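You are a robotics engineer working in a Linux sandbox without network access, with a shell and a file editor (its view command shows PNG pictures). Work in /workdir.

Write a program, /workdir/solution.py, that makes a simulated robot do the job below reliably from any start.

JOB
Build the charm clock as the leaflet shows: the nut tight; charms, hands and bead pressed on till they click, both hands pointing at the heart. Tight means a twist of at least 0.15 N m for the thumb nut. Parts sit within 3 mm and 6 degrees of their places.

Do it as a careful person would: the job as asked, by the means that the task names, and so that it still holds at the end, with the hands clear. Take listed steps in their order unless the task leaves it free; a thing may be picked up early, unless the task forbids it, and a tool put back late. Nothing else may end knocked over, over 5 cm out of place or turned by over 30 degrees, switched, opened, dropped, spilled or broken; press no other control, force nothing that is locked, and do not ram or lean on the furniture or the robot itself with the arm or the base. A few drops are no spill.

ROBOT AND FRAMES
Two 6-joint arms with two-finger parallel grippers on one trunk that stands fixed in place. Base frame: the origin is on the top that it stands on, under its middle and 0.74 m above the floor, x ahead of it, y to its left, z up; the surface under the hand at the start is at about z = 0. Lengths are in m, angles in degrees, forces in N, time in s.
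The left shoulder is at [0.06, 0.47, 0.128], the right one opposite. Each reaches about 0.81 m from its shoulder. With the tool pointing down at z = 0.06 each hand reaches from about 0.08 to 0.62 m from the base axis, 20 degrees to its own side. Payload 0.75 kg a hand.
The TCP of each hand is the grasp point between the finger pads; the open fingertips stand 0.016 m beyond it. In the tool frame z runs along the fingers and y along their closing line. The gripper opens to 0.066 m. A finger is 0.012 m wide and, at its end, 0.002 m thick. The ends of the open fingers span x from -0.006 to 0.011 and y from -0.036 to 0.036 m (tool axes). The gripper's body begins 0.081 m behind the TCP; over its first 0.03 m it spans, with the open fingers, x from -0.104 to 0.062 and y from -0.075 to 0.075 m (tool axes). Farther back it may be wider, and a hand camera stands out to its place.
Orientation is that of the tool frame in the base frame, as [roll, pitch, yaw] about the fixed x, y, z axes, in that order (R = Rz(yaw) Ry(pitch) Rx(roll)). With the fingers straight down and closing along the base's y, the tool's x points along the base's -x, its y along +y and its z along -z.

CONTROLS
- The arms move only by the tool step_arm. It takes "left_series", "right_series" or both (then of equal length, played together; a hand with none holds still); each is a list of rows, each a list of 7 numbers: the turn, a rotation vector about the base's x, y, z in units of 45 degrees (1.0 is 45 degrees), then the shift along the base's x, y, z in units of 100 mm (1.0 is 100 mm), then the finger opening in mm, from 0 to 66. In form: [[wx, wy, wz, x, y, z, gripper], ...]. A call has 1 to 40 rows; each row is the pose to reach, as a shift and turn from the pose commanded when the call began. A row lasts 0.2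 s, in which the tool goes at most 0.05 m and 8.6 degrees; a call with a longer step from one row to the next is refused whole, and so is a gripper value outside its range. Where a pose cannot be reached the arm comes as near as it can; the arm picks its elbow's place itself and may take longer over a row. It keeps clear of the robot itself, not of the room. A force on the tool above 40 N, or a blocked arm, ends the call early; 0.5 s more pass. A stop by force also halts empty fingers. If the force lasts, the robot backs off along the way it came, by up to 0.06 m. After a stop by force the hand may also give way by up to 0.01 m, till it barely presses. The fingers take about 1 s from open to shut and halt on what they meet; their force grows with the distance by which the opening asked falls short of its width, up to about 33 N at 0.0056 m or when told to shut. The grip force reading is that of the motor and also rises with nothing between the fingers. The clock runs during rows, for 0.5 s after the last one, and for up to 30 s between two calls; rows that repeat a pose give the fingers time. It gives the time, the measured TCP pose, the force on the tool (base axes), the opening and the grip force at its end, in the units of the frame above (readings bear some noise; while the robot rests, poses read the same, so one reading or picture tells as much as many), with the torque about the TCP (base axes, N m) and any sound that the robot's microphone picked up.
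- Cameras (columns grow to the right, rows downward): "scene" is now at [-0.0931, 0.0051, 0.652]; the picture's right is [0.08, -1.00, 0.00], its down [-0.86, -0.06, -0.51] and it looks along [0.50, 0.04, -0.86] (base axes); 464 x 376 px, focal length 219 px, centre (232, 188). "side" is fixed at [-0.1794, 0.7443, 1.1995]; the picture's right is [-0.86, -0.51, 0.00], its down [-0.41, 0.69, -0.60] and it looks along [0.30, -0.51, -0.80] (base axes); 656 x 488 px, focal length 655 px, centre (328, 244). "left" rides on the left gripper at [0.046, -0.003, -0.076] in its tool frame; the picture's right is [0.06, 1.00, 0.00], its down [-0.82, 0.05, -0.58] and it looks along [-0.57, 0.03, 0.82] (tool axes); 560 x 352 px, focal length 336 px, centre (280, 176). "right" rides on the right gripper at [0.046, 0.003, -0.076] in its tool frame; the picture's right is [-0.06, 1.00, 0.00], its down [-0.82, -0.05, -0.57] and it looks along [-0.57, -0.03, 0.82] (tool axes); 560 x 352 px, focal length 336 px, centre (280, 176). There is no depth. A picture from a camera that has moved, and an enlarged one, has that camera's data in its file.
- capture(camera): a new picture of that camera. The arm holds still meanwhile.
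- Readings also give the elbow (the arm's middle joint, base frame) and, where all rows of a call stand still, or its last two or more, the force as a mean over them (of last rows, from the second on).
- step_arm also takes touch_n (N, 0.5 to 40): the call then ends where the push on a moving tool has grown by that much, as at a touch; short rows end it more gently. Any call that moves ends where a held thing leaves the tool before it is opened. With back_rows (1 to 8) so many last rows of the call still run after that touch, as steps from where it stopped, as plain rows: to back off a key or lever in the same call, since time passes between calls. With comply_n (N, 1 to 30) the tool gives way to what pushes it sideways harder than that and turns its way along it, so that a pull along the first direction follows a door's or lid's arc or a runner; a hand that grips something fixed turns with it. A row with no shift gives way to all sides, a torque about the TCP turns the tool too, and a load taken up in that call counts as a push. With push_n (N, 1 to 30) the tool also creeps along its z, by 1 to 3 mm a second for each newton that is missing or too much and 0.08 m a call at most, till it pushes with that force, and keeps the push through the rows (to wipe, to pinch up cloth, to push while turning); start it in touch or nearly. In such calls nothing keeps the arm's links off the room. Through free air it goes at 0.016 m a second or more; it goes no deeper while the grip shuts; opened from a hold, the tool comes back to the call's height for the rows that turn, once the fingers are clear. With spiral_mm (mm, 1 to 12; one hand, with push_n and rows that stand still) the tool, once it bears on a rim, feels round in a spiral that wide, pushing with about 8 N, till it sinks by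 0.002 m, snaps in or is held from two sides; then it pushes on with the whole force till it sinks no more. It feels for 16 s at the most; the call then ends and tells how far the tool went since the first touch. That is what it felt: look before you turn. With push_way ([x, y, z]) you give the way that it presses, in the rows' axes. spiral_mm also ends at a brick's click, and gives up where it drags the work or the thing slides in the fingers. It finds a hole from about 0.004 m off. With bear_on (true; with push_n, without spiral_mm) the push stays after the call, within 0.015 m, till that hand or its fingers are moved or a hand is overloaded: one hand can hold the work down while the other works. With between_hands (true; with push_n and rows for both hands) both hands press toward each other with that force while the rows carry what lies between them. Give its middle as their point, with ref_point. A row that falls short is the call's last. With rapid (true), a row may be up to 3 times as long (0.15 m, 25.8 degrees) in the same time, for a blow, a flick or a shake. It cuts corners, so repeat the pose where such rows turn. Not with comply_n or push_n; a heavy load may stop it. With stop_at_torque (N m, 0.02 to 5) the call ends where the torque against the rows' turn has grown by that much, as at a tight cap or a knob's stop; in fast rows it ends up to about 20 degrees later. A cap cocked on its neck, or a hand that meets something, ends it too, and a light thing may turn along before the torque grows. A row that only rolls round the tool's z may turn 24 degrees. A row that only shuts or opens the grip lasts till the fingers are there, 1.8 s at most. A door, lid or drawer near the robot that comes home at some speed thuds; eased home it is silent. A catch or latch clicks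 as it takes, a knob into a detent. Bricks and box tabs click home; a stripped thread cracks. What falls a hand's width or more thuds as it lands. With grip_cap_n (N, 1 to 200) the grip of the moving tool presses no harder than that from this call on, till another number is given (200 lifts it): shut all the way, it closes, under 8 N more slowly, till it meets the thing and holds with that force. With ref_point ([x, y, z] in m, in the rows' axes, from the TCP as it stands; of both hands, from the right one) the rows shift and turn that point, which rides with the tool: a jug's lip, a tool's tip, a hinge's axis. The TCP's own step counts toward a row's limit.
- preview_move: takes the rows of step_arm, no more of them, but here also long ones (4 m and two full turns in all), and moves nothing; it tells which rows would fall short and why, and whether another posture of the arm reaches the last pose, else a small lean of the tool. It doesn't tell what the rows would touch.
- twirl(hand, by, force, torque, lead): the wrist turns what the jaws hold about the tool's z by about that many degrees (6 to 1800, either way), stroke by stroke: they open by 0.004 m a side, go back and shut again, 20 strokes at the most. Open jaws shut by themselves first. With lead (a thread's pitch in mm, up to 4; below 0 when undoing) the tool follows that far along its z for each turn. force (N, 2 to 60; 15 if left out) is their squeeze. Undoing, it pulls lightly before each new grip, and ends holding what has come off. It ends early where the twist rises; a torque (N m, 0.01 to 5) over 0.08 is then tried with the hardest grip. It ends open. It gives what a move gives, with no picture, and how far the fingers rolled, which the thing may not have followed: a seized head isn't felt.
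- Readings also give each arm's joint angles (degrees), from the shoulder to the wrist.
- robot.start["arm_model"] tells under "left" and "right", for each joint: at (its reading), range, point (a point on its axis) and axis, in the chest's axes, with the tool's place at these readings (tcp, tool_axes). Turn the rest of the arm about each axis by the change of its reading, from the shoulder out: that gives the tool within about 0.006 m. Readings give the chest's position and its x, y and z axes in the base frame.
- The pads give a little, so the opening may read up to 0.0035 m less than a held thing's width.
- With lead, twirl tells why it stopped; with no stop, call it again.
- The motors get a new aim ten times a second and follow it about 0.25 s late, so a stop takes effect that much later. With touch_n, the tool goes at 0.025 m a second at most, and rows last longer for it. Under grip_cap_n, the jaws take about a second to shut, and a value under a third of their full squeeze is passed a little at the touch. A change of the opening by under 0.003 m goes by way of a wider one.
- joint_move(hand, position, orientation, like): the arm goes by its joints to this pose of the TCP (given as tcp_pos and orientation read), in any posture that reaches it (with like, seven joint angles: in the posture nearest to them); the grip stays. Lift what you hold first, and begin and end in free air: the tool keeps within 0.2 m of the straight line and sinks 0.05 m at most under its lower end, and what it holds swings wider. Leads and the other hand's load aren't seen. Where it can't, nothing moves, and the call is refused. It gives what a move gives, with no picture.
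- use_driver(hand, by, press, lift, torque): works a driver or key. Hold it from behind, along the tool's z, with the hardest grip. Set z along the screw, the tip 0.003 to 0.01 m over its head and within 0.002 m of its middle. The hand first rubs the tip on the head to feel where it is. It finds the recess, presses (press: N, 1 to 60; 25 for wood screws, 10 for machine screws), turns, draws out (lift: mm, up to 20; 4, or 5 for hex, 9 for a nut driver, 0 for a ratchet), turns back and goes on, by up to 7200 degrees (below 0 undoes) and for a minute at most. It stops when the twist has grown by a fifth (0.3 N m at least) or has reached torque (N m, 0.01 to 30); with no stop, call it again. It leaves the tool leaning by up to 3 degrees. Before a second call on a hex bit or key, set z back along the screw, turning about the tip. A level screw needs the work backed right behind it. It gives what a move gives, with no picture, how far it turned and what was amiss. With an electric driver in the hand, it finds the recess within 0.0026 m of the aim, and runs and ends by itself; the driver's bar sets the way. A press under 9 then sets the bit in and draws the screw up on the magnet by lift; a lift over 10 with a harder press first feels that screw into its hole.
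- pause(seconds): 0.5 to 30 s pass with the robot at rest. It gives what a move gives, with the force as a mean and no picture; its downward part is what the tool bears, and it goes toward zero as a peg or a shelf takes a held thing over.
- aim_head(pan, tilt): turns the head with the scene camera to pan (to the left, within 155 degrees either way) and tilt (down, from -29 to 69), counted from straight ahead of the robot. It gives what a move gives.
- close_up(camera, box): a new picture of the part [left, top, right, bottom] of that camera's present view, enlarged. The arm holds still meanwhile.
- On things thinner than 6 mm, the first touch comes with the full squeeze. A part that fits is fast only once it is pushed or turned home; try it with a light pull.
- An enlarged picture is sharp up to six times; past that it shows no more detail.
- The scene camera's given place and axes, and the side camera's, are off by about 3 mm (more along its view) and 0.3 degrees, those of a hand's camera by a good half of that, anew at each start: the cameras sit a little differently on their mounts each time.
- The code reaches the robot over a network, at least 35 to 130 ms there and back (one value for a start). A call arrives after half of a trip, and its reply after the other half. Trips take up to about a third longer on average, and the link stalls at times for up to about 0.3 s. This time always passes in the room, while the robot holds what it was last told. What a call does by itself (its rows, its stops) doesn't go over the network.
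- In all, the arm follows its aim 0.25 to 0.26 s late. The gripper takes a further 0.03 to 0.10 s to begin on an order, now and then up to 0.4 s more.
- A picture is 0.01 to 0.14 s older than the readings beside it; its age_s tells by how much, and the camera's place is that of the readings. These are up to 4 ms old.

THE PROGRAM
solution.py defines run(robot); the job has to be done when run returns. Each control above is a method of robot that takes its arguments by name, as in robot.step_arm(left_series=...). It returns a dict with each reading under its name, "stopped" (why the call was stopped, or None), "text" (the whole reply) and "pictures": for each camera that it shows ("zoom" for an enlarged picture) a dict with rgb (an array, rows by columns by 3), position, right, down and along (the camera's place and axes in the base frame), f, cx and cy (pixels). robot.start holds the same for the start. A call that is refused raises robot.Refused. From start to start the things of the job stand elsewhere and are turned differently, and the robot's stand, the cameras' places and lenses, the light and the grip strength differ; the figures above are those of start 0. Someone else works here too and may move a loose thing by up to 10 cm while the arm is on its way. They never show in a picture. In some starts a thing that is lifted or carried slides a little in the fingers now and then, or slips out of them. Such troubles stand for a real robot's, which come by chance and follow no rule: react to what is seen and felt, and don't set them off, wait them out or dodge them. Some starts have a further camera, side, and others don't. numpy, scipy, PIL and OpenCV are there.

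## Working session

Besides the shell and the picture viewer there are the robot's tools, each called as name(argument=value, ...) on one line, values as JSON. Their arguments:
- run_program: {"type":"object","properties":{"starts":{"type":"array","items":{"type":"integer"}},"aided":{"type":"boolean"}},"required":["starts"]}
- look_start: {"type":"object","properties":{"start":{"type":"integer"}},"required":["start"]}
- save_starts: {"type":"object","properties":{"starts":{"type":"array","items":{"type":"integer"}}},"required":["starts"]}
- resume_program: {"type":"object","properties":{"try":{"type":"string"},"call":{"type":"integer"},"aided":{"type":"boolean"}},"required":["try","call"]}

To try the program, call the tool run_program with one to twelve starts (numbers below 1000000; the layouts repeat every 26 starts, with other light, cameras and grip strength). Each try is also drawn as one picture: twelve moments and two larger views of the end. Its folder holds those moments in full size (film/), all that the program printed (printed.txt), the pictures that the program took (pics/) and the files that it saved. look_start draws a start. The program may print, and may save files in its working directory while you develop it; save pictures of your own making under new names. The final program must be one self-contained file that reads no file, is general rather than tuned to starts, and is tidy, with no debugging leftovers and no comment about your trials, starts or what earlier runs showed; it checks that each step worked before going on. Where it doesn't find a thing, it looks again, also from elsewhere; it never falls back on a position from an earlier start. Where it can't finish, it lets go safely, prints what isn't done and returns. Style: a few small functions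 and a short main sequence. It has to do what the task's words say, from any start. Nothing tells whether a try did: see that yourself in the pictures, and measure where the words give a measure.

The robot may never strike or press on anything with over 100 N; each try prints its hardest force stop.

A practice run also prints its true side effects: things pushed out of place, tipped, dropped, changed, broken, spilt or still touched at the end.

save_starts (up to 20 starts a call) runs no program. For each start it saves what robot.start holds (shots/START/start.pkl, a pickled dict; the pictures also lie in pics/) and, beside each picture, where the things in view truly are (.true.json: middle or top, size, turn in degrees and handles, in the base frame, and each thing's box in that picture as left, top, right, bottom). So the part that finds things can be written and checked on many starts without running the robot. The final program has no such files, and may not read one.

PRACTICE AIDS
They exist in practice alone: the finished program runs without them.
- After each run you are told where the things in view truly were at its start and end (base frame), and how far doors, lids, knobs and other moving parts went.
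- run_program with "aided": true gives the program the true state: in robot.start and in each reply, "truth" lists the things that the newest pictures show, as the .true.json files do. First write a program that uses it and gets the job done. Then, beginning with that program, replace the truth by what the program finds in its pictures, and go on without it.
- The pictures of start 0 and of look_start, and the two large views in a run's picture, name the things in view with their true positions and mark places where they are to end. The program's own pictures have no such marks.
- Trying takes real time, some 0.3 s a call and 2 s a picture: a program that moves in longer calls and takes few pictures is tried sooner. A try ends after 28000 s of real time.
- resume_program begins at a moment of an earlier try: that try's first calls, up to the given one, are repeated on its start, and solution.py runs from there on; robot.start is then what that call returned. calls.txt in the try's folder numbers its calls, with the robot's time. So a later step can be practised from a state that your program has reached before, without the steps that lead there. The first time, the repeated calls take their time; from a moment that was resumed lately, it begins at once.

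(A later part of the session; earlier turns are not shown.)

```bash
cd /workdir && cat src/e_robot.py src/f_planning.py
```

```text
# ---------------------------------------------------------------- the robot

UP = np.array([0.0, 0.0, 1.0])


def pointing(heading, tilt=0.0):
    """The tool's axes with the fingers down, leaning out by tilt along heading."""
    return turn([0, 0, heading]) @ turn([0, -tilt, 0]) @ np.diag([-1.0, 1, -1])


def heading_of(T):
    return bearing(T[:2, 1]) - 90


class Link:
    """The robot, its newest readings and the number of clicks heard so far."""

    def __init__(self, robot):
        self.robot, self.clicks = robot, 0
        self.note(robot.start)

    def note(self, reply):
        self.now = reply
        self.tcp = {side: pose(Rotation.from_euler("xyz", reply[side + "_orientation"], degrees=True).as_matrix(),
                               reply[side + "_tcp_pos"]) for side in ("left", "right")}
        self.clicks += any(sound in str(reply.get("heard")) for sound in ("snap", "click"))

    def call(self, control, **arguments):
        try:
            reply = getattr(self.robot, control)(**arguments)
        except self.robot.Refused as refusal:
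            raise Trouble(f"{control} was refused: {refusal}") from None
        if "left_tcp_pos" in reply:
            self.note(reply)
        return reply

    def picture(self, camera):
        return self.call("capture", camera=camera)["pictures"][camera]

    def close_up(self, camera, whole, point, times):
        """An enlarged picture around that point of the whole view."""
        size = np.round(whole.size / times)
        corner = np.round(np.clip(whole.project(point) - size / 2, 0, whole.size - size))
        return self.call("close_up", camera=camera, box=np.r_[corner, corner + size].astype(int).tolist())["pictures"]["zoom"]


class Head:
    def __init__(self, link):
        self.link, self.pan = link, None

    def aim(self, pan=0):
        if pan != self.pan:
            self.link.call("aim_head", pan=pan, tilt=55)
        self.pan, self.whole = pan, View(self.link.picture("scene"))
        return self.whole

    def look(self, point, width, blockers=()):
        """A close view, about width across, of that point."""
        times = np.clip(self.whole.size[0] / (width * self.whole.scale(point)), 1, 6)
        return View(self.link.close_up("scene", self.whole, point, times), blockers=blockers)


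class Arm:
    """An arm. Its poses are the readings, corrected by what its camera has shown."""

    def __init__(self, link, side):
        self.link, self.side = link, side
        self.shoulder = np.array([0.06, 0.47 if side == "left" else -0.47, 0.128])
        self.home = pose(pointing(0), (0.33, self.shoulder[1], 0.28))
        self.lean, self.opening = np.zeros(3), 0.066
        self.mount, self.mount_error = None, np.zeros(3)

    def azimuth(self, T):
        return bearing(T[:3, 3] - 0.2 * T[:3, 2] - self.shoulder)

    def roll(self, T):
        return wrap(heading_of(T) - self.azimuth(T))

    def leaned(self, T, sign=1):
        """The joints' errors mostly turn the tool within the plane of the arm."""
        return nudged(T, degrees=sign * turn([0, 0, self.azimuth(T)]) @ self.lean)

    @property
    def tool(self):
        return self.leaned(self.link.tcp[self.side])

    @property
    def width(self):
        return self.link.now[self.side + "_width"]

    @property
    def push(self):
        return self.link.now[self.side + "_wrist_force"][2]

    @property
    def twist(self):
        return self.link.now[self.side + "_wrist_torque"][2]

    def way(self, start, goal, step, degrees):
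        """Poses from start to goal, on which the wrist stays within its range."""
        spin = self.roll(goal) - self.roll(start) + wrap(self.azimuth(goal) - self.azimuth(start))
        shift, rest = gap(nudged(goal, degrees=-spin * UP), start)
        count = int(max(norm(shift) / step, (abs(spin) + norm(rest)) / degrees)) + 1
        return [nudged(nudged(start, shift * s, rest * s), degrees=spin * s * UP) for s in np.arange(1, count + 1) / count]

    def rows(self, start, path):
        """The path as steps from start. A turn goes on counting beyond 180 degrees."""
        rows, before = [], np.zeros(3)
        for T in path:
            shift, turned = gap(self.leaned(T, -1), self.leaned(start, -1))
            before = min((turned, turned * (1 - 360 / max(norm(turned), 1e-9))), key=lambda v: norm(v - before))
            rows.append([*(before / 45), *(shift * 10), self.opening / MM])
        return {self.side + "_series": rows}

    def move(self, *goals, opening=None, step=0.04, degrees=8, **options):
        """Goes straight from goal to goal. Tells whether it got there without a stop."""
        self.opening = self.opening if opening is None else min(opening, 0.066)
        start = self.tool
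        path = []
        for here, goal in zip((start, *goals), goals):
            path += path[-1:] + self.way(here, goal, step, degrees)
        while path:
            count = next((k for k, T in enumerate(path) if k == 40 or norm(gap(T, start)[1]) > 170), len(path))
            if self.link.call("step_arm", **self.rows(start, path[:count]), **options)["stopped"]:
                return False
            start, path = path[count - 1], path[count:]
        return True

    def rise(self, height):
        self.move(nudged(self.tool, height * UP), step=0.015)

    def unload(self):
        """Takes the push off whatever the hand bears on."""
        for _ in range(5):
            if self.push > 4:
                self.rise((1 + 0.7 * self.push) * MM)

    def settle(self, goal, within=1.0 * MM, above=1.5 * MM, tries=3):
        """Goes to goal from above. The joints stick, so it corrects by the readings."""
        for _ in range(3):
            if gap(goal, self.tool)[0][2] > 2.5 * MM:
                self.rise(gap(goal, self.tool)[0][2] + 12 * MM)
        for attempt in range(tries):
            shift, turned = gap(goal, self.tool)
            if attempt and norm(shift[:2]) < within and -shift[2] < above and norm(turned) < 1.5:
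                return
            drop = max(-shift[2] - (above if shift[2] < -5 * MM else 0), 0)
            if not self.move(nudged(self.tool, np.r_[shift[:2], -drop], turned), step=0.015) or self.push > 10:
                return

    def twirl(self, degrees, step=20, **options):
        """Rolls the wrist alone, clockwise from above. Tells whether it got there without a stop."""
        count = int(abs(degrees) / step) + 1
        turns = np.outer(np.arange(1, count + 1) * degrees / count / 45, self.link.tcp[self.side][:3, 2])
        rows = [[*turned, 0, 0, 0, self.opening / MM] for turned in turns]
        return not self.link.call("step_arm", **{self.side + "_series": rows}, **options)["stopped"]

    def grip(self, opening):
        self.move(self.tool, opening=opening)

    def can_reach(self, *goals):
        """Asks the robot whether it gets through these poses without meeting itself."""
        path = [T for here, goal in zip((self.tool, *goals), goals) for T in self.way(here, goal, 0.3, 80)]
        return "short" not in self.link.call("preview_move", **self.rows(self.tool, path))["text"]

    def look(self, point=None, times=1):
        """What the hand camera sees; enlarged around a point, if one is given."""
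        picture = self.link.close_up(self.side, self.seen, point, times) if times > 1 else self.link.picture(self.side)
        view = View(picture)
        if self.mount is None:
            self.mount = inv(self.link.tcp[self.side]) @ view.pose
        self.link.tcp[self.side] = view.pose @ inv(self.mount)
        view.pose = self.tool @ nudged(self.mount, self.mount_error)
        view.blockers = [(solid, self.tool) for solid in knuckles(self.width) + fingers(self.width)]
        if times == 1:
            self.seen = view
        return view

    def find_fingers(self):
        """Learns from the outline of the fingers where the camera really sits."""
        view, model = self.look(), fingers(self.width)
        view.blockers = view.blockers[:2]
        T = slide(view, model, self.tool, 0.005)[0]
        T, share = fit([view], model, T, 0.003, [0.004, 0.004, 0.004, 0.05, 0.05, 0.05], self.tool)
        if share > 0.5:
            self.mount_error = self.mount_error - (inv(self.tool) @ T)[:3, 3]


# ---------------------------------------------------------------- choosing a grip

# For each kind: the headings at which the fingers hold it well, and the outline (mm) that they close on.
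ANY, ACROSS_TIPS = range(0, 360, 15), range(18, 360, 36)
ALONG_BLADE = (0, 20, -20, 40, -40, 180, 160, -160, 140, -140)
GRIPS = {"dial": (ANY, disc(18)), "nut": (ANY, disc(11.5)), "bead": (ANY, disc(8)),
         "heart": ((0, 43, 90, 137, 180, 223, 270, 317), HEART), "star": (ACROSS_TIPS, STAR),
         "blue flower": (ACROSS_TIPS, FLOWER), "pink flower": (ACROSS_TIPS, FLOWER),
         "hour hand": (ALONG_BLADE, disc(8)), "minute hand": (ALONG_BLADE, disc(8))}
TILTS = (0, 10, 20, 28, -12, -24)
HOPELESS = 100.0


def sides(kind, heading):
    """Where the fingers meet the part, along their closing line."""
    reach = GRIPS[kind][1] @ polar(MM, heading + 90)
    return reach.min(), reach.max()


def grip_on(kind, heading, tilt):
    """The tool's pose in the part's frame: the pads across its axis, the fingertips 3 mm above its foot."""
    R = pointing(heading, tilt)
    height = (6 if kind == "dial" else 0) + 3 + 5 * abs(R[2, 0]) - 3 * R[2, 2]
    return pose(R, (height * UP - R @ [2 if kind == "nut" else 3, 0, 12.6]) * MM + R[:, 1] * np.mean(sides(kind, heading)))


def gripper_points(opening):
    """Points on the fingers, the camera and the underside of the gripper's body, in the tool frame."""
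    wedges = np.array([finger.rings for finger in fingers(opening)])
    wedges = np.concatenate([wedges, (wedges + np.roll(wedges, 1, 2)) / 2], 2)
    share = np.linspace(0, 1, 13)[:, None, None, None] ** 1.5
    grids = [np.meshgrid(np.linspace(-0.104, 0.062, 12), np.linspace(-0.075, 0.075, 11), -0.081),
             np.meshgrid([0.05, 0.064], np.linspace(-0.025, 0.025, 6), -0.064)]
    return np.vstack([(wedges[:, 0] * share + wedges[:, 1] * (1 - share)).reshape(-1, 3),
                      *(np.stack(grid, -1).reshape(-1, 3) for grid in grids)])


def posts(kind, T):
    """Upright cylinders (x, y, radius, top) that enclose a part."""
    _, radius, height, _ = LOOKS[kind]
    found = [[*T[:2, 3], (15 if radius in range(11, 15) and kind != "nut" else radius) * MM, T[2, 3] + height * MM]]
    if "hand" in kind:
        found += [[*carry(T, [x, 0, 0])[:2], 6 * MM, T[2, 3] + 2.5 * MM]
                  for x in np.arange(0.014, MODELS[kind][0].rings[..., 0].max(), 0.008)]
    return found


def room(points, obstacles, leaflet):
    """The least distance from the points to the posts and to the leaflet."""
    beside = norm(points[:, None, :2] - obstacles[:, :2], axis=-1) - obstacles[:, 2]
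    least = np.maximum(beside, points[:, None, 2] - obstacles[:, 3]).min()
    if leaflet is not None:
        x, y, z = carry(inv(leaflet), points).T
        least = min(least, np.maximum((z * LEAN - x) * 0.87, np.abs(y) - 0.215).min() - 0.008)
    return least


def strain(arm, T):
    """How near a pose takes the arm to the ends of its reach and of its wrist's range."""
    wrist = arm.leaned(T, -1)[:3, 2] * -0.2 + T[:3, 3] - arm.shoulder
    span = norm(wrist + 0.025 * UP)
    if span > 0.604 or norm(wrist[:2]) < 0.06:
        return HOPELESS + 100 * span
    along = wrist / norm(wrist)
    across = UP - along * along[2]
    forearm = wrist / 2 - across / norm(across) * np.sqrt(0.305 ** 2 - wrist @ wrist / 4)
    bend = np.degrees(np.arccos(forearm @ T[:3, 2] / norm(forearm)))
    hinge = np.cross(forearm, T[:3, 2])
    roll = max(abs(bearing([hinge @ T[:3, 1], hinge @ T[:3, 0]])), abs(arm.roll(T)))
    if bend > 120 or roll > 166:
        return HOPELESS
    return sum(max(0, excess) ** 2 for excess in ((span - 0.55) / 0.018, (roll - 130) / 25, (bend - 105) / 10))


def awkwardness(arm, T, points, obstacles, leaflet):
    cost = strain(arm, T)
    if cost >= HOPELESS:
        return cost
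    spare = room(carry(T, points), obstacles, leaflet)
    return cost + (max(0, 9 * MM - spare) / (3 * MM)) ** 2 + (spare < 0) * 20 + (spare < -4 * MM) * HOPELESS


@dataclass
class Plan:
    cost: float
    arm: Arm
    kind: str
    part: np.ndarray
    grip: np.ndarray
    spin: float

    @property
    def width(self):
        return np.ptp(sides(self.kind, heading_of(self.grip)))


def plans(arm, kind, part, goal, obstacles, leaflet):
    """The ways of taking the part to its goal with that arm; spin is a turn of the part that doesn't show."""
    headings, width = GRIPS[kind][0], np.ptp(sides(kind, GRIPS[kind][0][0]))
    spins = np.arange(0, 360, LOOKS[kind][3] or 15)
    wide, narrow = gripper_points(width + 14 * MM), gripper_points(width + 5 * MM)
    at_part, at_goal = (np.array([p for p in obstacles if norm(p[:2] - T[:2, 3]) > 6 * MM or p[3] < T[2, 3] + MM] + [[9, 9, 0, 0]])
                        for T in (part, goal))
    for tilt in TILTS:
        putting = functools.cache(lambda h: awkwardness(arm, goal @ grip_on(kind, h, tilt), narrow, at_goal, leaflet))
        for heading in headings:
            grip = grip_on(kind, heading, tilt)
            taking = awkwardness(arm, part @ grip, wide, at_part, leaflet)
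            if taking < HOPELESS:
                for spin in spins:
                    turning = abs(arm.roll(goal @ level(0, 0, 0, spin) @ grip) - arm.roll(part @ grip)) / 300
                    cost = taking + putting((heading + spin) % 360) + turning + (tilt / (14 if tilt > 0 else 10)) ** 2
                    yield Plan(cost, arm, kind, part, grip, spin)
```

```bash
cd /workdir && cat src/g_bench.py src/h_steps.py
```

```text
# ---------------------------------------------------------------- what is known about the table

# The leaflet's steps after the dial and the nut: each part and its place on the clock.
CHARMS = [("heart", 12), ("star", 3), ("star", 6), ("star", 9),
          *(("blue flower", hour) for hour in (1, 4, 7, 10)), *(("pink flower", hour) for hour in (2, 5, 8, 11))]
PRESS_FITS = [*((kind, hour_place(hour, 30 * MM)) for kind, hour in CHARMS),
              ("hour hand", level(0, 0, 49 * MM)), ("minute hand", level(0, 0, 58 * MM)), ("bead", level(0, 0, 67 * MM))]
DIAL_PLACE, NUT_PLACE = level(0, 0, 24 * MM), level(0, 0, 40 * MM)
TILES = [(0.47, 0.45), (0.47, 0.0), (0.47, -0.45), (0.14, 0.34), (0.14, 0.0), (0.14, -0.34)]


class Bench:
    """The robot's arms and head, the clock with what is on it so far, and the loose parts."""

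    def __init__(self, robot):
        self.link = Link(robot)
        self.head, self.arms = Head(self.link), [Arm(self.link, side) for side in ("right", "left")]
        self.clock, self.leaflet, self.fitted, self.loose, self.tiles = None, None, [], {}, []
        self.trued = set()

    def clock_model(self):
        return [SHELL, NOTCH_PIN, *SPINDLE, *(solid.at(place) for kind, place in self.fitted for solid in MODELS[kind])]

    def obstacles(self):
        found = [[*self.clock[:2, 3], radius * MM, top * MM] for radius, top in ((100, 26), (18, 40), (8, 76))]
        found += [[*(self.clock @ hour_place(hour, 0))[:2, 3], 3 * MM, 33 * MM] for hour in range(12)]
        things = [(kind, self.clock @ place) for kind, place in self.fitted if kind != "dial"]
        things += [(kind, T) for kind, poses in self.loose.items() for T in poses]
        return np.array(found + [post for kind, T in things for post in posts(kind, T)])

    def travel(self, arm, goal, opening=None, load=0.0):
        """Up, across and down to goal, well clear of the spindle, the leaflet and the robot's trunk."""
        start, ends = arm.tool, []
        nearest = min(norm(start[:2, 3] * s + goal[:2, 3] * (1 - s) - self.clock[:2, 3]) for s in np.linspace(0, 1, 30)) \
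            if self.clock is not None else 0
        height = 0.112 if nearest < 0.06 + load else 0.08
        for T in (start, goal):
            x = max(T[0, 3], 0.15)
            if self.leaflet is not None:
                x = min(x, T[0, 3] - carry(inv(self.leaflet), T[:3, 3])[0] - 0.06 - load)
            over = nudged(T, (0, 0, max(height - T[2, 3], 0)))
            ends.append([over] + [nudged(over, (x - T[0, 3], 0, 0))] * bool(abs(x - T[0, 3]) > 0.01))
        path = [T for T in ends[0] + ends[1][::-1] if min(norm(gap(T, end)[0]) for end in (start, goal)) > 2 * MM]
        if not arm.move(*path, goal, opening=opening):
            raise Trouble("the arm was stopped on its way")

    def park(self, *arms):
        for arm in arms or self.arms:
            if norm(gap(arm.home, arm.tool)[0]) > 0.04:
                self.travel(arm, arm.home)

    def use(self, arm):
        """Clears the way for that arm; before its first work it learns its lean from the clock."""
        self.park(*(other for other in self.arms if other is not arm))
        if arm.side in self.trued or not self.fitted:
            return
        toward = self.clock[:2, 3] - arm.shoulder[:2]
        point = arm.shoulder[:2] + toward * min(1 - 0.05 / norm(toward), 0.54 / norm(toward))
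        self.travel(arm, pose(pointing(bearing(toward), 10), (*point, 0.16)), opening=0.066)
        self.see_clock(arm, arm.look(), reach=0.03)
        self.trued.add(arm.side)

    def see_clock(self, arm, view, reach):
        """Fits the clock in a hand camera's view. Since it stands level, any slant is the arm's lean."""
        model = self.clock_model()
        marks = [solid for solid in model if norm(solid.middle[:2]) > 0.06]
        T = slide(view, model, self.clock, reach)[0]
        T = fit([view], model, T, 0.002 + reach / 6, [0.02, 0.02, 0.01, 100 * reach, 100 * reach, 0.1])[0]
        yaw = max(np.arange(-15, 15, 1.5), key=lambda a: slide(view, marks, T @ level(0, 0, 0, a), MM)[1] - abs(a) / 150)
        T, share = fit([view], model, T @ level(0, 0, 0, yaw), 0.002, [0.003, 0.003, 0.003, 1, 1, 1.5])
        if share < 0.75 or tilt_of(T) > 10 or abs(T[2, 3]) > 0.025 or slide(view, marks, T, MM)[1] < 0.25:
            if reach < 0.03:
                return self.see_clock(arm, view, 0.03)
            raise Trouble("the clock is not where it was")
        before = arm.tool
        arm.lean = arm.lean + turn([0, 0, -arm.azimuth(before)]) @ righting(T)
        self.clock = arm.tool @ inv(before) @ T

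    def follow_clock(self, view):
        """Small corrections from close by, where the fingers hide most of the pegs."""
        T, share = fit([view], self.clock_model(), self.clock, 0.002, [0.002, 0.002, 0.001, 0.1, 0.1, 0.2])
        if share > 0.7:
            self.clock = level(*T[:3, 3], yaw_of(T))
        return share > 0.7

    def find_big(self, kind, finder, z=0.0):
        """The case or the dial, by the head camera."""
        for pan in (0, 30, -30):
            whole = self.head.aim(pan)
            whole.blockers = [(LEAFLET, self.leaflet)] * (self.leaflet is not None)
            for T in round_patches(whole, kind, z, 3):
                T, share = finder(self.head.look(T[:3, 3], 0.31), T)
                if share > 0.7:
                    return T
        raise Trouble(f"the {kind} was not found")

    def find_clock(self):
        self.park()
        if self.leaflet is None:
            self.leaflet = find_leaflet(self.head.aim())
        T = self.find_big("dial", find_dial, 0.024) if self.fitted else self.find_big("case", find_case)
        self.clock = level(*T[:2, 3], 0, yaw_of(T))

    def survey(self, wanted, pan=0):
        """Looks over the table for the loose parts; wanted tells how many of each kind there should be."""
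        self.park()
        whole = self.head.aim(pan)
        blockers = [(prism("", disc(100), [(0, 1), (45, 1)]), self.clock)] + [(LEAFLET, self.leaflet)] * (self.leaflet is not None)
        self.tiles = [self.head.look((x, y, 0), 0.37 + 0.38 * x, blockers) for x, y in TILES
                      if whole.shows(whole.project((x, y, 0)))]
        found = [(score, kind, T) for kind in wanted for view in self.tiles for T, score in spot(view, kind)]
        self.loose = {kind: [] for kind in wanted}
        for score, kind, T in sorted(found, key=lambda f: -f[0]):
            taken = any(norm(T[:2, 3] - other[:2, 3]) < 0.014 for poses in self.loose.values() for other in poses)
            if taken or len(self.loose[kind]) == wanted[kind]:
                continue
            if score < 0.66 or len(self.loose[kind]) == 0 and "hand" in kind:
                T, score = identify(self.head.look(T[:3, 3], 0.2), kind, T)
            if score > 0.6:
                self.loose[kind].append(level(*T[:2, 3], 0, yaw_of(T)))


# ---------------------------------------------------------------- taking and putting

def sight(view, kind, T, reach):
    """The pose of a part that lies still near T."""
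    if kind == "dial":
        T, _ = max((slide(view, MODELS[kind], nudged(T, degrees=a * UP), reach) for a in (-6, -3, 0, 3, 6)), key=lambda f: f[1])
        T, share = fit([view], MODELS[kind], T, 0.005, [0.02, 0.02, 0.02, 5, 5, 5])
    else:
        guess = slide(view, MODELS[kind], T, reach)[0]
        T, share = fit([view], MODELS[kind], guess, 0.003, [0.01, 0.01, 0.005, 1, 1, 10 if LOOKS[kind][3] else 0.01], pose(T[:3, :3], guess[:3, 3]))
        share *= resemblance(view, kind, T) > 0.55
    if share < 0.55:
        raise Trouble(f"the {kind} is not where it was")
    return T


def pick_up(bench, plan):
    """Grips the part. Gives its pose in the tool frame."""
    arm, kind, T, width = plan.arm, plan.kind, plan.part, plan.width
    bench.use(arm)
    hover = nudged(T @ plan.grip, 0.036 * UP + 0.006 * (T @ plan.grip)[:3, 0] * [1, 1, 0])
    bench.travel(arm, hover, opening=width + 14 * MM)
    T = sight(arm.look(), kind, T, 0.022)
    arm.settle(nudged(T @ plan.grip, 0.015 * UP), within=2 * MM, above=3 * MM, tries=2)
    for attempt in range(5):
        T = sight(arm.look(), kind, T, 0.005)
        shift, turned = gap(T @ plan.grip, arm.tool)
        front, side, _ = np.abs(shift * [1, 1, 0] @ arm.tool[:3, :3])
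        if front < (1.5 + attempt / 4) * MM and side < 2 * MM and -shift[2] < 1.5 * MM and norm(turned) < 4:
            break
        arm.settle(T @ plan.grip)
    else:
        raise Trouble(f"the fingers did not get around the {kind}")
    arm.unload()
    held = inv(arm.tool) @ T
    arm.grip(0)
    if not -5 * MM < arm.width - width < 2 * MM:
        raise Trouble(f"the {kind} is not between the fingers")
    return nudged(held, (0, inv(plan.grip)[1, 3] - held[1, 3], 0))


def see_held(arm, view, kind, held):
    """Where the part now sits between the fingers, in the tool frame."""
    if arm.width < 8 * MM:
        raise Trouble(f"the {kind} slipped out of the fingers")
    T, share = fit([view], MODELS[kind], arm.tool @ held, 0.0015, [0.002, 0.002, 0.002, 2, 2, 5 if LOOKS[kind][3] else 0.01])
    if share < 0.7:
        T, share = identify_held(view, kind, arm.tool @ held)
    if share < 0.5:
        raise Trouble(f"the {kind} sits badly between the fingers")
    view.blockers += [(solid, T) for solid in MODELS[kind]]
    view.mask = None
    return inv(arm.tool) @ T


def identify_held(view, kind, T):
    T = slide(view, MODELS[kind], T, 0.008)[0]
    return fit([view], MODELS[kind], T, 0.003, [0.005, 0.005, 0.005, 8, 8, 10])


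def let_go(arm):
    """Takes the weight off the part, opens a little and rises."""
    arm.unload()
    arm.grip(max(arm.width, 0.01) + 7 * MM)
    arm.rise(0.04)


def lower(arm, goal, force, clicks=None):
    """Lowers the held part toward goal until it clicks or bears with that force."""
    for _ in range(25):
        shift, turned = gap(goal, arm.tool)
        free = arm.push < 6
        arm.move(nudged(arm.tool, np.r_[shift[:2] * 0.6 * free, -3.5 * MM], turned * 0.5 * free))
        if arm.link.clicks != clicks and clicks is not None or arm.push > force or shift[2] > 4 * MM:
            return


def line_up(bench, plan, held, place, entry):
    """Brings the held part to just above where it meets its peg, entry above its place. Gives the hold."""
    arm, kind = plan.arm, plan.kind
    view = arm.look()
    held = see_held(arm, view, kind, held)
    bench.see_clock(arm, view, 0.012)
    for attempt in range(7):
        arm.settle(nudged(bench.clock @ place @ inv(held), (entry + 3.5 * MM) * UP), within=0.7 * MM, above=2 * MM)
        view = arm.look()
        held = see_held(arm, view, kind, held)
        if not bench.follow_clock(view):
            raise Trouble("the clock is not where it was")
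        shift, turned = gap(bench.clock @ place, arm.tool @ held)
        if -shift[2] < entry + 7 * MM and norm(shift[:2]) < (0.9 + attempt / 6) * MM and norm(turned) < 2:
            break
    return held


def press_on(bench, plan, held, place):
    """Presses the held part onto its peg or the spindle until it clicks."""
    arm, kind, clicks = plan.arm, plan.kind, bench.link.clicks
    place = place @ level(0, 0, 0, plan.spin)
    entry, height = (6 * MM, 0.05) if norm(place[:2, 3]) > 0.01 else (74 * MM - place[2, 3], 0.105 - place[2, 3])
    for attempt in range(3):
        bench.travel(arm, nudged(bench.clock @ place @ inv(held), height * UP), load=0.07 * ("hand" in kind))
        held = line_up(bench, plan, held, place, entry)
        lower(arm, bench.clock @ place @ inv(held), 20, clicks)
        if bench.link.clicks > clicks:
            return let_go(arm)
        arm.unload()
    raise Trouble(f"the {kind} did not click")


def approach(arm, T):
    """The way down to a pose and up again, with some room toward the robot's own body."""
    body = min((arm.shoulder, np.zeros(3)), key=lambda point: norm(point[:2] - T[:2, 3]))
    inward = (body - T[:3, 3]) * [1, 1, 0]
    over = nudged(T, 0.055 * UP)
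    return over, nudged(T, 0.01 * (inward / norm(inward) - 0.5 * UP)), over


def best_plan(bench, kind, goal):
    obstacles = bench.obstacles()
    found = [plan for part in bench.loose[kind] for arm in bench.arms
             for plan in plans(arm, kind, part, goal, obstacles, bench.leaflet) if plan.cost < HOPELESS]
    refused = set()
    for plan in sorted(found, key=lambda plan: plan.cost):
        arm, ends = plan.arm, (plan.part @ plan.grip, goal @ level(0, 0, 0, plan.spin) @ plan.grip)
        keys = [(arm.side, *T.round(4).flat) for T in ends]
        if refused.isdisjoint(keys):
            refused.update(key for key, T in zip(keys, ends) if not arm.can_reach(*approach(arm, T)))
            if refused.isdisjoint(keys):
                return plan


def fetch(bench, kind, place):
    plan = best_plan(bench, kind, bench.clock @ place)
    bench.loose[kind] = [T for T in bench.loose[kind] if T is not plan.part]
    return plan, pick_up(bench, plan)


def press_fit(bench, kind, place):
    plan, held = fetch(bench, kind, place)
    press_on(bench, plan, held, place)
    bench.fitted.append((kind, place))


# ---------------------------------------------------------------- the dial and the nut

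def watch_dial(bench, arm, held):
    """The held dial's pose, by the head camera."""
    body = prism("", box(-104, 66, -78, 78), [(-200, 1), (-60, 1)], spacing=50)
    T = arm.tool @ held
    view = bench.head.look(T[:3, 3], 0.3, [(solid, arm.tool) for solid in (body, *fingers(arm.width))])
    return sight(view, "dial", T, 0.015)


def seat_dial(bench):
    bench.find_clock()
    bench.loose = {"dial": [bench.find_big("dial", find_dial, 0.004)]}
    plan, held = fetch(bench, "dial", DIAL_PLACE)
    arm, seat = plan.arm, bench.clock @ DIAL_PLACE
    bench.travel(arm, nudged(seat @ inv(held), 0.075 * UP), load=0.11)
    for height, within in ((0.057, 3 * MM), (0.056, 1.0 * MM), (0.014, 1.5 * MM)):
        for attempt in range(4):
            held = inv(arm.tool) @ watch_dial(bench, arm, held)
            shift, turned = gap(seat, arm.tool @ held)
            if norm(shift[:2]) < within and norm(turned) < 0.8 and -shift[2] < height + 4 * MM:
                break
            arm.settle(nudged(seat @ inv(held), height * UP), within=0.7 * MM, above=2 * MM)
    lower(arm, seat @ inv(held), 10)
    shift, turned = gap(seat, watch_dial(bench, arm, held))
    let_go(arm)
    bench.fitted.append(("dial", DIAL_PLACE))


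def start_nut(bench):
    plan, held = fetch(bench, "nut", NUT_PLACE)
    arm, place = plan.arm, NUT_PLACE @ level(0, 0, 0, plan.spin)
    bench.travel(arm, nudged(bench.clock @ place @ inv(held), 0.065 * UP))
    held = line_up(bench, plan, held, place, 34 * MM)
    lower(arm, bench.clock @ place @ inv(held), 7)
    let_go(arm)
    return arm


def round_nut(bench, arm, fingertips):
    """Sets the open fingers round the nut, on its axis and at that height, with the wrist wound back."""
    arm.twirl(arm.roll(arm.tool) - 162)
    for attempt in range(7):
        bench.see_clock(arm, arm.look(), 0.01)
        goal = pose(pointing(arm.azimuth(arm.tool) + 162), carry(bench.clock, (fingertips + 15.6 * MM) * UP)) @ level(-MM, 0)
        shift, turned = gap(goal, arm.tool)
        if norm(shift[:2]) < (2 + attempt / 5) * MM and -2 * MM < shift[2] < 2.5 * MM and norm(turned[:2]) < 1.5:
            return
        arm.settle(goal, within=1.5 * MM, above=2 * MM)
    raise Trouble("the fingers did not get round the nut")


def bear_down(arm):
    """Presses the clock to the table, so that it does not turn along. Tells how far the command sank."""
    for depth in (6, 9, 12, 15):
        arm.move(nudged(arm.tool, -(6 if depth == 6 else 3) * MM * UP))
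        if arm.push > 9:
            break
    return depth * MM


def tighten_nut(bench):
    """Runs the nut down its thread, stroke by stroke, until the twist is well over 0.15 N m."""
    arm = min(bench.arms, key=lambda arm: max(norm(bench.clock[:2, 3] - arm.shoulder[:2]), 0.53) + 0.001 * (arm.tool[2, 3] > 0.2))
    bench.use(arm)
    above = nudged(bench.clock, 0.095 * UP)
    bench.travel(arm, pose(pointing(arm.azimuth(above @ pose(pointing(0))) + arm.roll(arm.tool)), above[:3, 3]), opening=0.046)
    for stroke in range(12):
        round_nut(bench, arm, max(48.5 - stroke, 44.5) * MM)
        arm.grip(0)
        if not 0.018 < arm.width < 0.026:
            raise Trouble("the nut is not between the fingers")
        depth, twist = bear_down(arm), 0.0
        if not arm.twirl(324, stop_at_torque=0.1):
            depth = bear_down(arm)
            for _ in range(5):
                if twist < 0.32 and arm.roll(arm.tool) > -166:
                    arm.twirl(5)
                    twist = max(twist, arm.twist)
        arm.move(nudged(arm.tool, 6 * MM * UP))
        arm.move(nudged(arm.tool, (depth - 3 * MM) * UP), opening=0.046)
        if twist >= 0.24:
            arm.move(nudged(arm.tool, 0.04 * UP), step=0.015)
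            return bench.fitted.append(("nut", NUT_PLACE))
    raise Trouble("the nut did not get tight")


def wanted_parts(bench):
    left = [kind for kind, _ in [("dial", None), ("nut", None), *PRESS_FITS][len(bench.fitted):]]
    return collections.Counter(left)
```

```bash
cd /workdir && cat dev/rig.py dev/t1.py dev/t3.py dev/t2.py dev/t4.py dev/build.py use.sh dev/layout.py; nproc; free -g
```

```text
"""dev harness: logging, overlays, checkpoints"""
import sys,pickle,os,time,traceback,functools
import numpy as np, cv2
import clock as C
from base import Log
from an import overlay
np.set_printoptions(precision=1, suppress=True, linewidth=200, floatmode='fixed')
R=None; T0=time.time(); fits=[]; OUT=None
def say(*a): print(f'[{R.n}|{R.last["t"]:.0f}s]',*a,file=OUT)
def P(T): return f'{T[:3,3]*1000} y{C.yaw_of(T):.1f} t{C.tilt_of(T):.1f}'
def flush():
    global fits
    if fits:
        v=fits[-1][0]; last={}
        for w,S,T,sh,n,pose in fits:
            if w is v: last[S[0].colour+str(len(S)>3)]=(S,v.pose@np.linalg.inv(pose)@T,sh,n)
        keep=v.blockers,v.mask; v.blockers=[b for b in v.blockers][:4]; v.mask=None
        im=overlay(v,[(S,T,(255,0,0) if len(S)>3 else (0,255,0)) for S,T,sh,n in last.values()],k=1.5)
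        v.blockers,v.mask=keep
        cv2.putText(im,f'{fits[-1][4]} '+' '.join(f'{x[2]:.2f}' for x in last.values()),(4,20),0,0.7,(255,0,255),2)
        os.makedirs('ov',exist_ok=True); cv2.imwrite(f'ov/{fits[-1][4]:04d}.jpg',im[...,::-1])
    fits=[]
def hook(obj,name,after=None,before=None):
    f=getattr(obj,name)
    @functools.wraps(f)
    def g(*a,**k):
        if before: before(*a,**k)
        try: r=f(*a,**k)
        except C.Trouble as e:
            say('!!',name,e); raise
        if after: after(r,*a,**k)
        return r
    setattr(obj,name,g)
def setup(robot):
    global R,OUT
    R=Log(robot); OUT=open('out.txt','w',buffering=1)
    def onfit(r,views,S,*a,**k):
        if fits and fits[-1][0] is not views[0]: flush()
        if R.log and R.log[-1][1] in('capture','close_up'): fits.append((views[0],S,r[0],r[1],R.n,views[0].pose.copy()))
    hook(C,'fit',onfit)
    st={}
    def bmove(arm,*g,**k): st['a']=arm.tool
    def onmove(r,arm,*g,**k):
        n=arm.link.now; s,t=C.gap(g[-1],st['a']); s2,t2=C.gap(arm.tool,st['a'])
        ex=' '.join(str(n.get(k)) for k in ('heard','stopped',arm.side+' hand out of reach, approached as far as the arm can') if n.get(k))
        say(f'   {arm.side[0]} cmd{s*1000}{np.linalg.norm(t):.0f}° got{s2*1000} z{arm.tool[2,3]*1000:.1f} F{np.array(n[arm.side+"_wrist_force"])} Tz{arm.twist:.2f} w{arm.width*1000:.1f}',ex)
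    hook(C.Arm,'move',onmove,bmove)
    hook(C.Arm,'twirl',lambda r,arm,a,**k:say(f'   twirl {a:.0f} roll {arm.roll(arm.tool):.1f} z{arm.tool[2,3]*1000:.1f} Fz{arm.push:.1f} Tz{arm.twist:.2f} w{arm.width*1000:.1f}','' if r else 'STOP',arm.link.now.get('heard') or ''))
    hook(C.Arm,'can_reach',lambda r,arm,*g:r or say('  preview',arm.side,g[1][:3,3]*1000,f'{C.heading_of(g[1]):.0f}',R.log[-1][3]['text'][25:110]))
    hook(C,'sight',lambda r,v,kind,T,reach:say(' sight',kind,P(r),'d',C.gap(r,T)[0]*1000,f'share {fits[-1][3]:.2f}' if fits else ''))
    hook(C,'see_held',lambda r,arm,v,kind,held:say(' held',kind,r[:3,3]*1000,'d',C.gap(r,held)[0]*1000,C.gap(r,held)[1],f'share {fits[-1][3]:.2f}' if fits else ''))
    def bc(b,*a,**k): st['c']=b.clock
    hook(C.Bench,'see_clock',lambda r,b,arm,*a,**k:say(' clock',P(b.clock),'d',C.gap(b.clock,st['c'])[0]*1000,'lean',arm.lean,f'share {fits[-1][3]:.2f}' if fits else ''),bc)
    hook(C.Bench,'follow_clock',lambda r,b,*a,**k:say(' follow',P(b.clock),'d',C.gap(b.clock,st['c'])[0]*1000,f'share {fits[-1][3]:.2f}' if fits else ''),bc)
    hook(C.Bench,'find_clock',lambda r,b:say('find_clock',P(b.clock),'leaflet',None if b.leaflet is None else P(b.leaflet)))
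    hook(C.Bench,'survey',lambda r,b,*a,**k:say('survey',{k:[(T[:2,3]*1000).round().astype(int).tolist() for T in v] for k,v in b.loose.items()}))
    hook(C.Arm,'find_fingers',lambda r,a:say('mount',a.side,a.mount_error*1000,f'share {fits[-1][3]:.2f}'))
    hook(C,'pick_up',None,lambda b,p:say(f'PICK {p.kind} {p.arm.side} cost {p.cost:.1f} at {P(p.part)} heading {C.heading_of(p.part@p.grip):.0f} tilt {np.degrees(np.arcsin(p.grip[2,0])):.0f} spin {p.spin}'))
    def bl(arm,goal,*a,**k): say(' lower from',C.gap(goal,arm.tool)[0]*1000,C.gap(goal,arm.tool)[1])
    hook(C,'lower',lambda r,arm,goal,*a,**k:say(' lowered to',C.gap(goal,arm.tool)[0]*1000,C.gap(goal,arm.tool)[1]),bl)
    return R
def checkpoint(b,name):
    r=b.link.robot; b.link.robot=None; keep=b.tiles,b.link.now; b.tiles=[]
    b.link.now={k:v for k,v in b.link.now.items() if k!='pictures'}
    os.makedirs('ck',exist_ok=True); pickle.dump(b,open(f'ck/{name}.pkl','wb')); b.link.robot=r; b.tiles,b.link.now=keep
    say('CHECKPOINT',name,'call',R.n,f'real {time.time()-T0:.0f}s')
def restore(path):
    b=pickle.load(open(path,'rb')); b.link.robot=R; b.link.call('pause',seconds=0.5); return b
def truth(cam,*names,near=None):
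    for t in R.capture(camera=cam).get('truth',[]):
        if t['name'] in names or near is not None and np.linalg.norm(np.array(t['centre'][:2])-near[:2])<0.015: say('  TRUTH',t['name'],np.array(t['centre'])*1000,t['yaw'],t['tilt'])
def guarded(f):
    def run(robot):
        setup(robot)
        try: f(R)
        except Exception: traceback.print_exc(file=OUT); traceback.print_exc(limit=-2,file=sys.stdout)
        flush(); R.save(); say(f'END real {time.time()-T0:.0f}s')
    return run
from rig import *
@guarded
def run(robot):
    b=C.Bench(robot); b.park()
    for a in b.arms: a.find_fingers()
    C.seat_dial(b); truth('scene','clock case','clock dial')
    b.find_clock(); b.survey(C.wanted_parts(b)); checkpoint(b,'dial')
    arm=C.start_nut(b); truth(arm.side,'clock case','clock dial','thumb nut'); checkpoint(b,'nut')
from rig import *
@guarded
def run(robot):
    b=restore('/workdir/runs/022_start55/ck/tight.pkl')
    for i,(kind,place) in enumerate(C.PRESS_FITS[:5]):
        C.press_fit(b,kind,place)
        truth('right','clock case',near=(b.clock@place)[:3,3]); checkpoint(b,f'p{i}')
from rig import *
MM=.001
def tr(arm):
    truth(arm.side,'clock case','thumb nut')
@guarded
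def run(robot):
    b=restore('/workdir/runs/020_start0/ck/s0.pkl'); arm=b.arms[1]
    def tw(a,**k):
        r=arm.twirl(a,**k); n=arm.link.now
        say(f'twirl {a:.0f} roll {arm.roll(arm.tool):.1f} z {arm.tool[2,3]*1000:.1f} F',np.array(n['left_wrist_force']),'T',n['left_wrist_torque'],'w',arm.width,n['stopped'],n.get('heard')); return r
    tr(arm)
    arm.move(C.nudged(arm.tool,(0,0,-0.004)))
    tw(60); tr(arm); tw(60); tr(arm)
    for i in range(20):
        tw(8); tr(arm)
        if i==9: arm.move(C.nudged(arm.tool,(0,0,-0.004)))
from rig import *
@guarded
def run(robot):
    b=C.Bench(robot); b.park()
    arm=b.arms[0]
    def pv(x,y,z,h,t):
        G=C.pose(C.pointing(h,t),(x,y,z))
        t0=time.time()
        r=robot.preview_move(**arm.rows(arm.tool,[C.nudged(G,(0,0,0.06)),G]))
        say(x,y,z,h,t,round(C.strain(arm,G),1),f'{time.time()-t0:.1f}s',{k:v for k,v in r.items() if k not in('truth','pictures')})
    for h,t in ((29,0),(29,-12),(29,-24),(29,15),(119,0),(-61,0),(-130,0),(-130,15),(119,15),(119,-15)): pv(.1715,-.403,0.02,h,t)
    for h,t in ((0,0),(90,0),(90,20),(180,0),(-30,0),(180,20)): pv(.025,-.099,0.02,h,t)
    for h,t in ((0,0),(90,0),(90,-20),(180,0)): pv(.038,-.345,0.02,h,t)
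    pv(0.4,0.1,0.02,60,0); pv(0.4,0.1,0.02,60,30); pv(0.3,-.2,0.02,-130,0)
import glob
s=''.join(open(f).read() for f in sorted(glob.glob('/workdir/src/[a-z]_*.py')))
open('/workdir/dev/clock.py','w').write(s.rstrip()+'\n')
#!/bin/bash
echo "import sys; sys.path.insert(0,'/workdir/dev')" > /workdir/solution.py; cat /workdir/dev/$1.py >> /workdir/solution.py; date
import json,glob,numpy as np
def truth(s):
    T=[]
    for f in glob.glob(f'/workdir/shots/{s}/pics/*.true.json')+glob.glob(f'/workdir/shots/{s}/*.true.json'):
        d=json.load(open(f)); d=d if isinstance(d,list) else d.get('things',d)
        for t in d:
            if not any(t['name']==u['name'] and np.allclose(t['centre'],u['centre']) for u in T): T.append(t)
    return T
if __name__=='__main__':
  for s in range(26):
    T=truth(s); c=[t for t in T if t['name']=='clock case'][0]; p=np.array(c['centre'][:2])
    lf=[t for t in T if 'leaflet' in t['name']]
    print(s,p,c['yaw'],'L %.3f R %.3f'%(np.linalg.norm(p-[.06,.47]),np.linalg.norm(p-[.06,-.47])),len(T),[(t['name'],t['centre'][:2]) for t in T if t['name'] in('clock dial','thumb nut')])
2
               total        used        free      shared  buff/cache   available
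Mem:               3           0           3           0           0           3
Swap:              0           0           0
```

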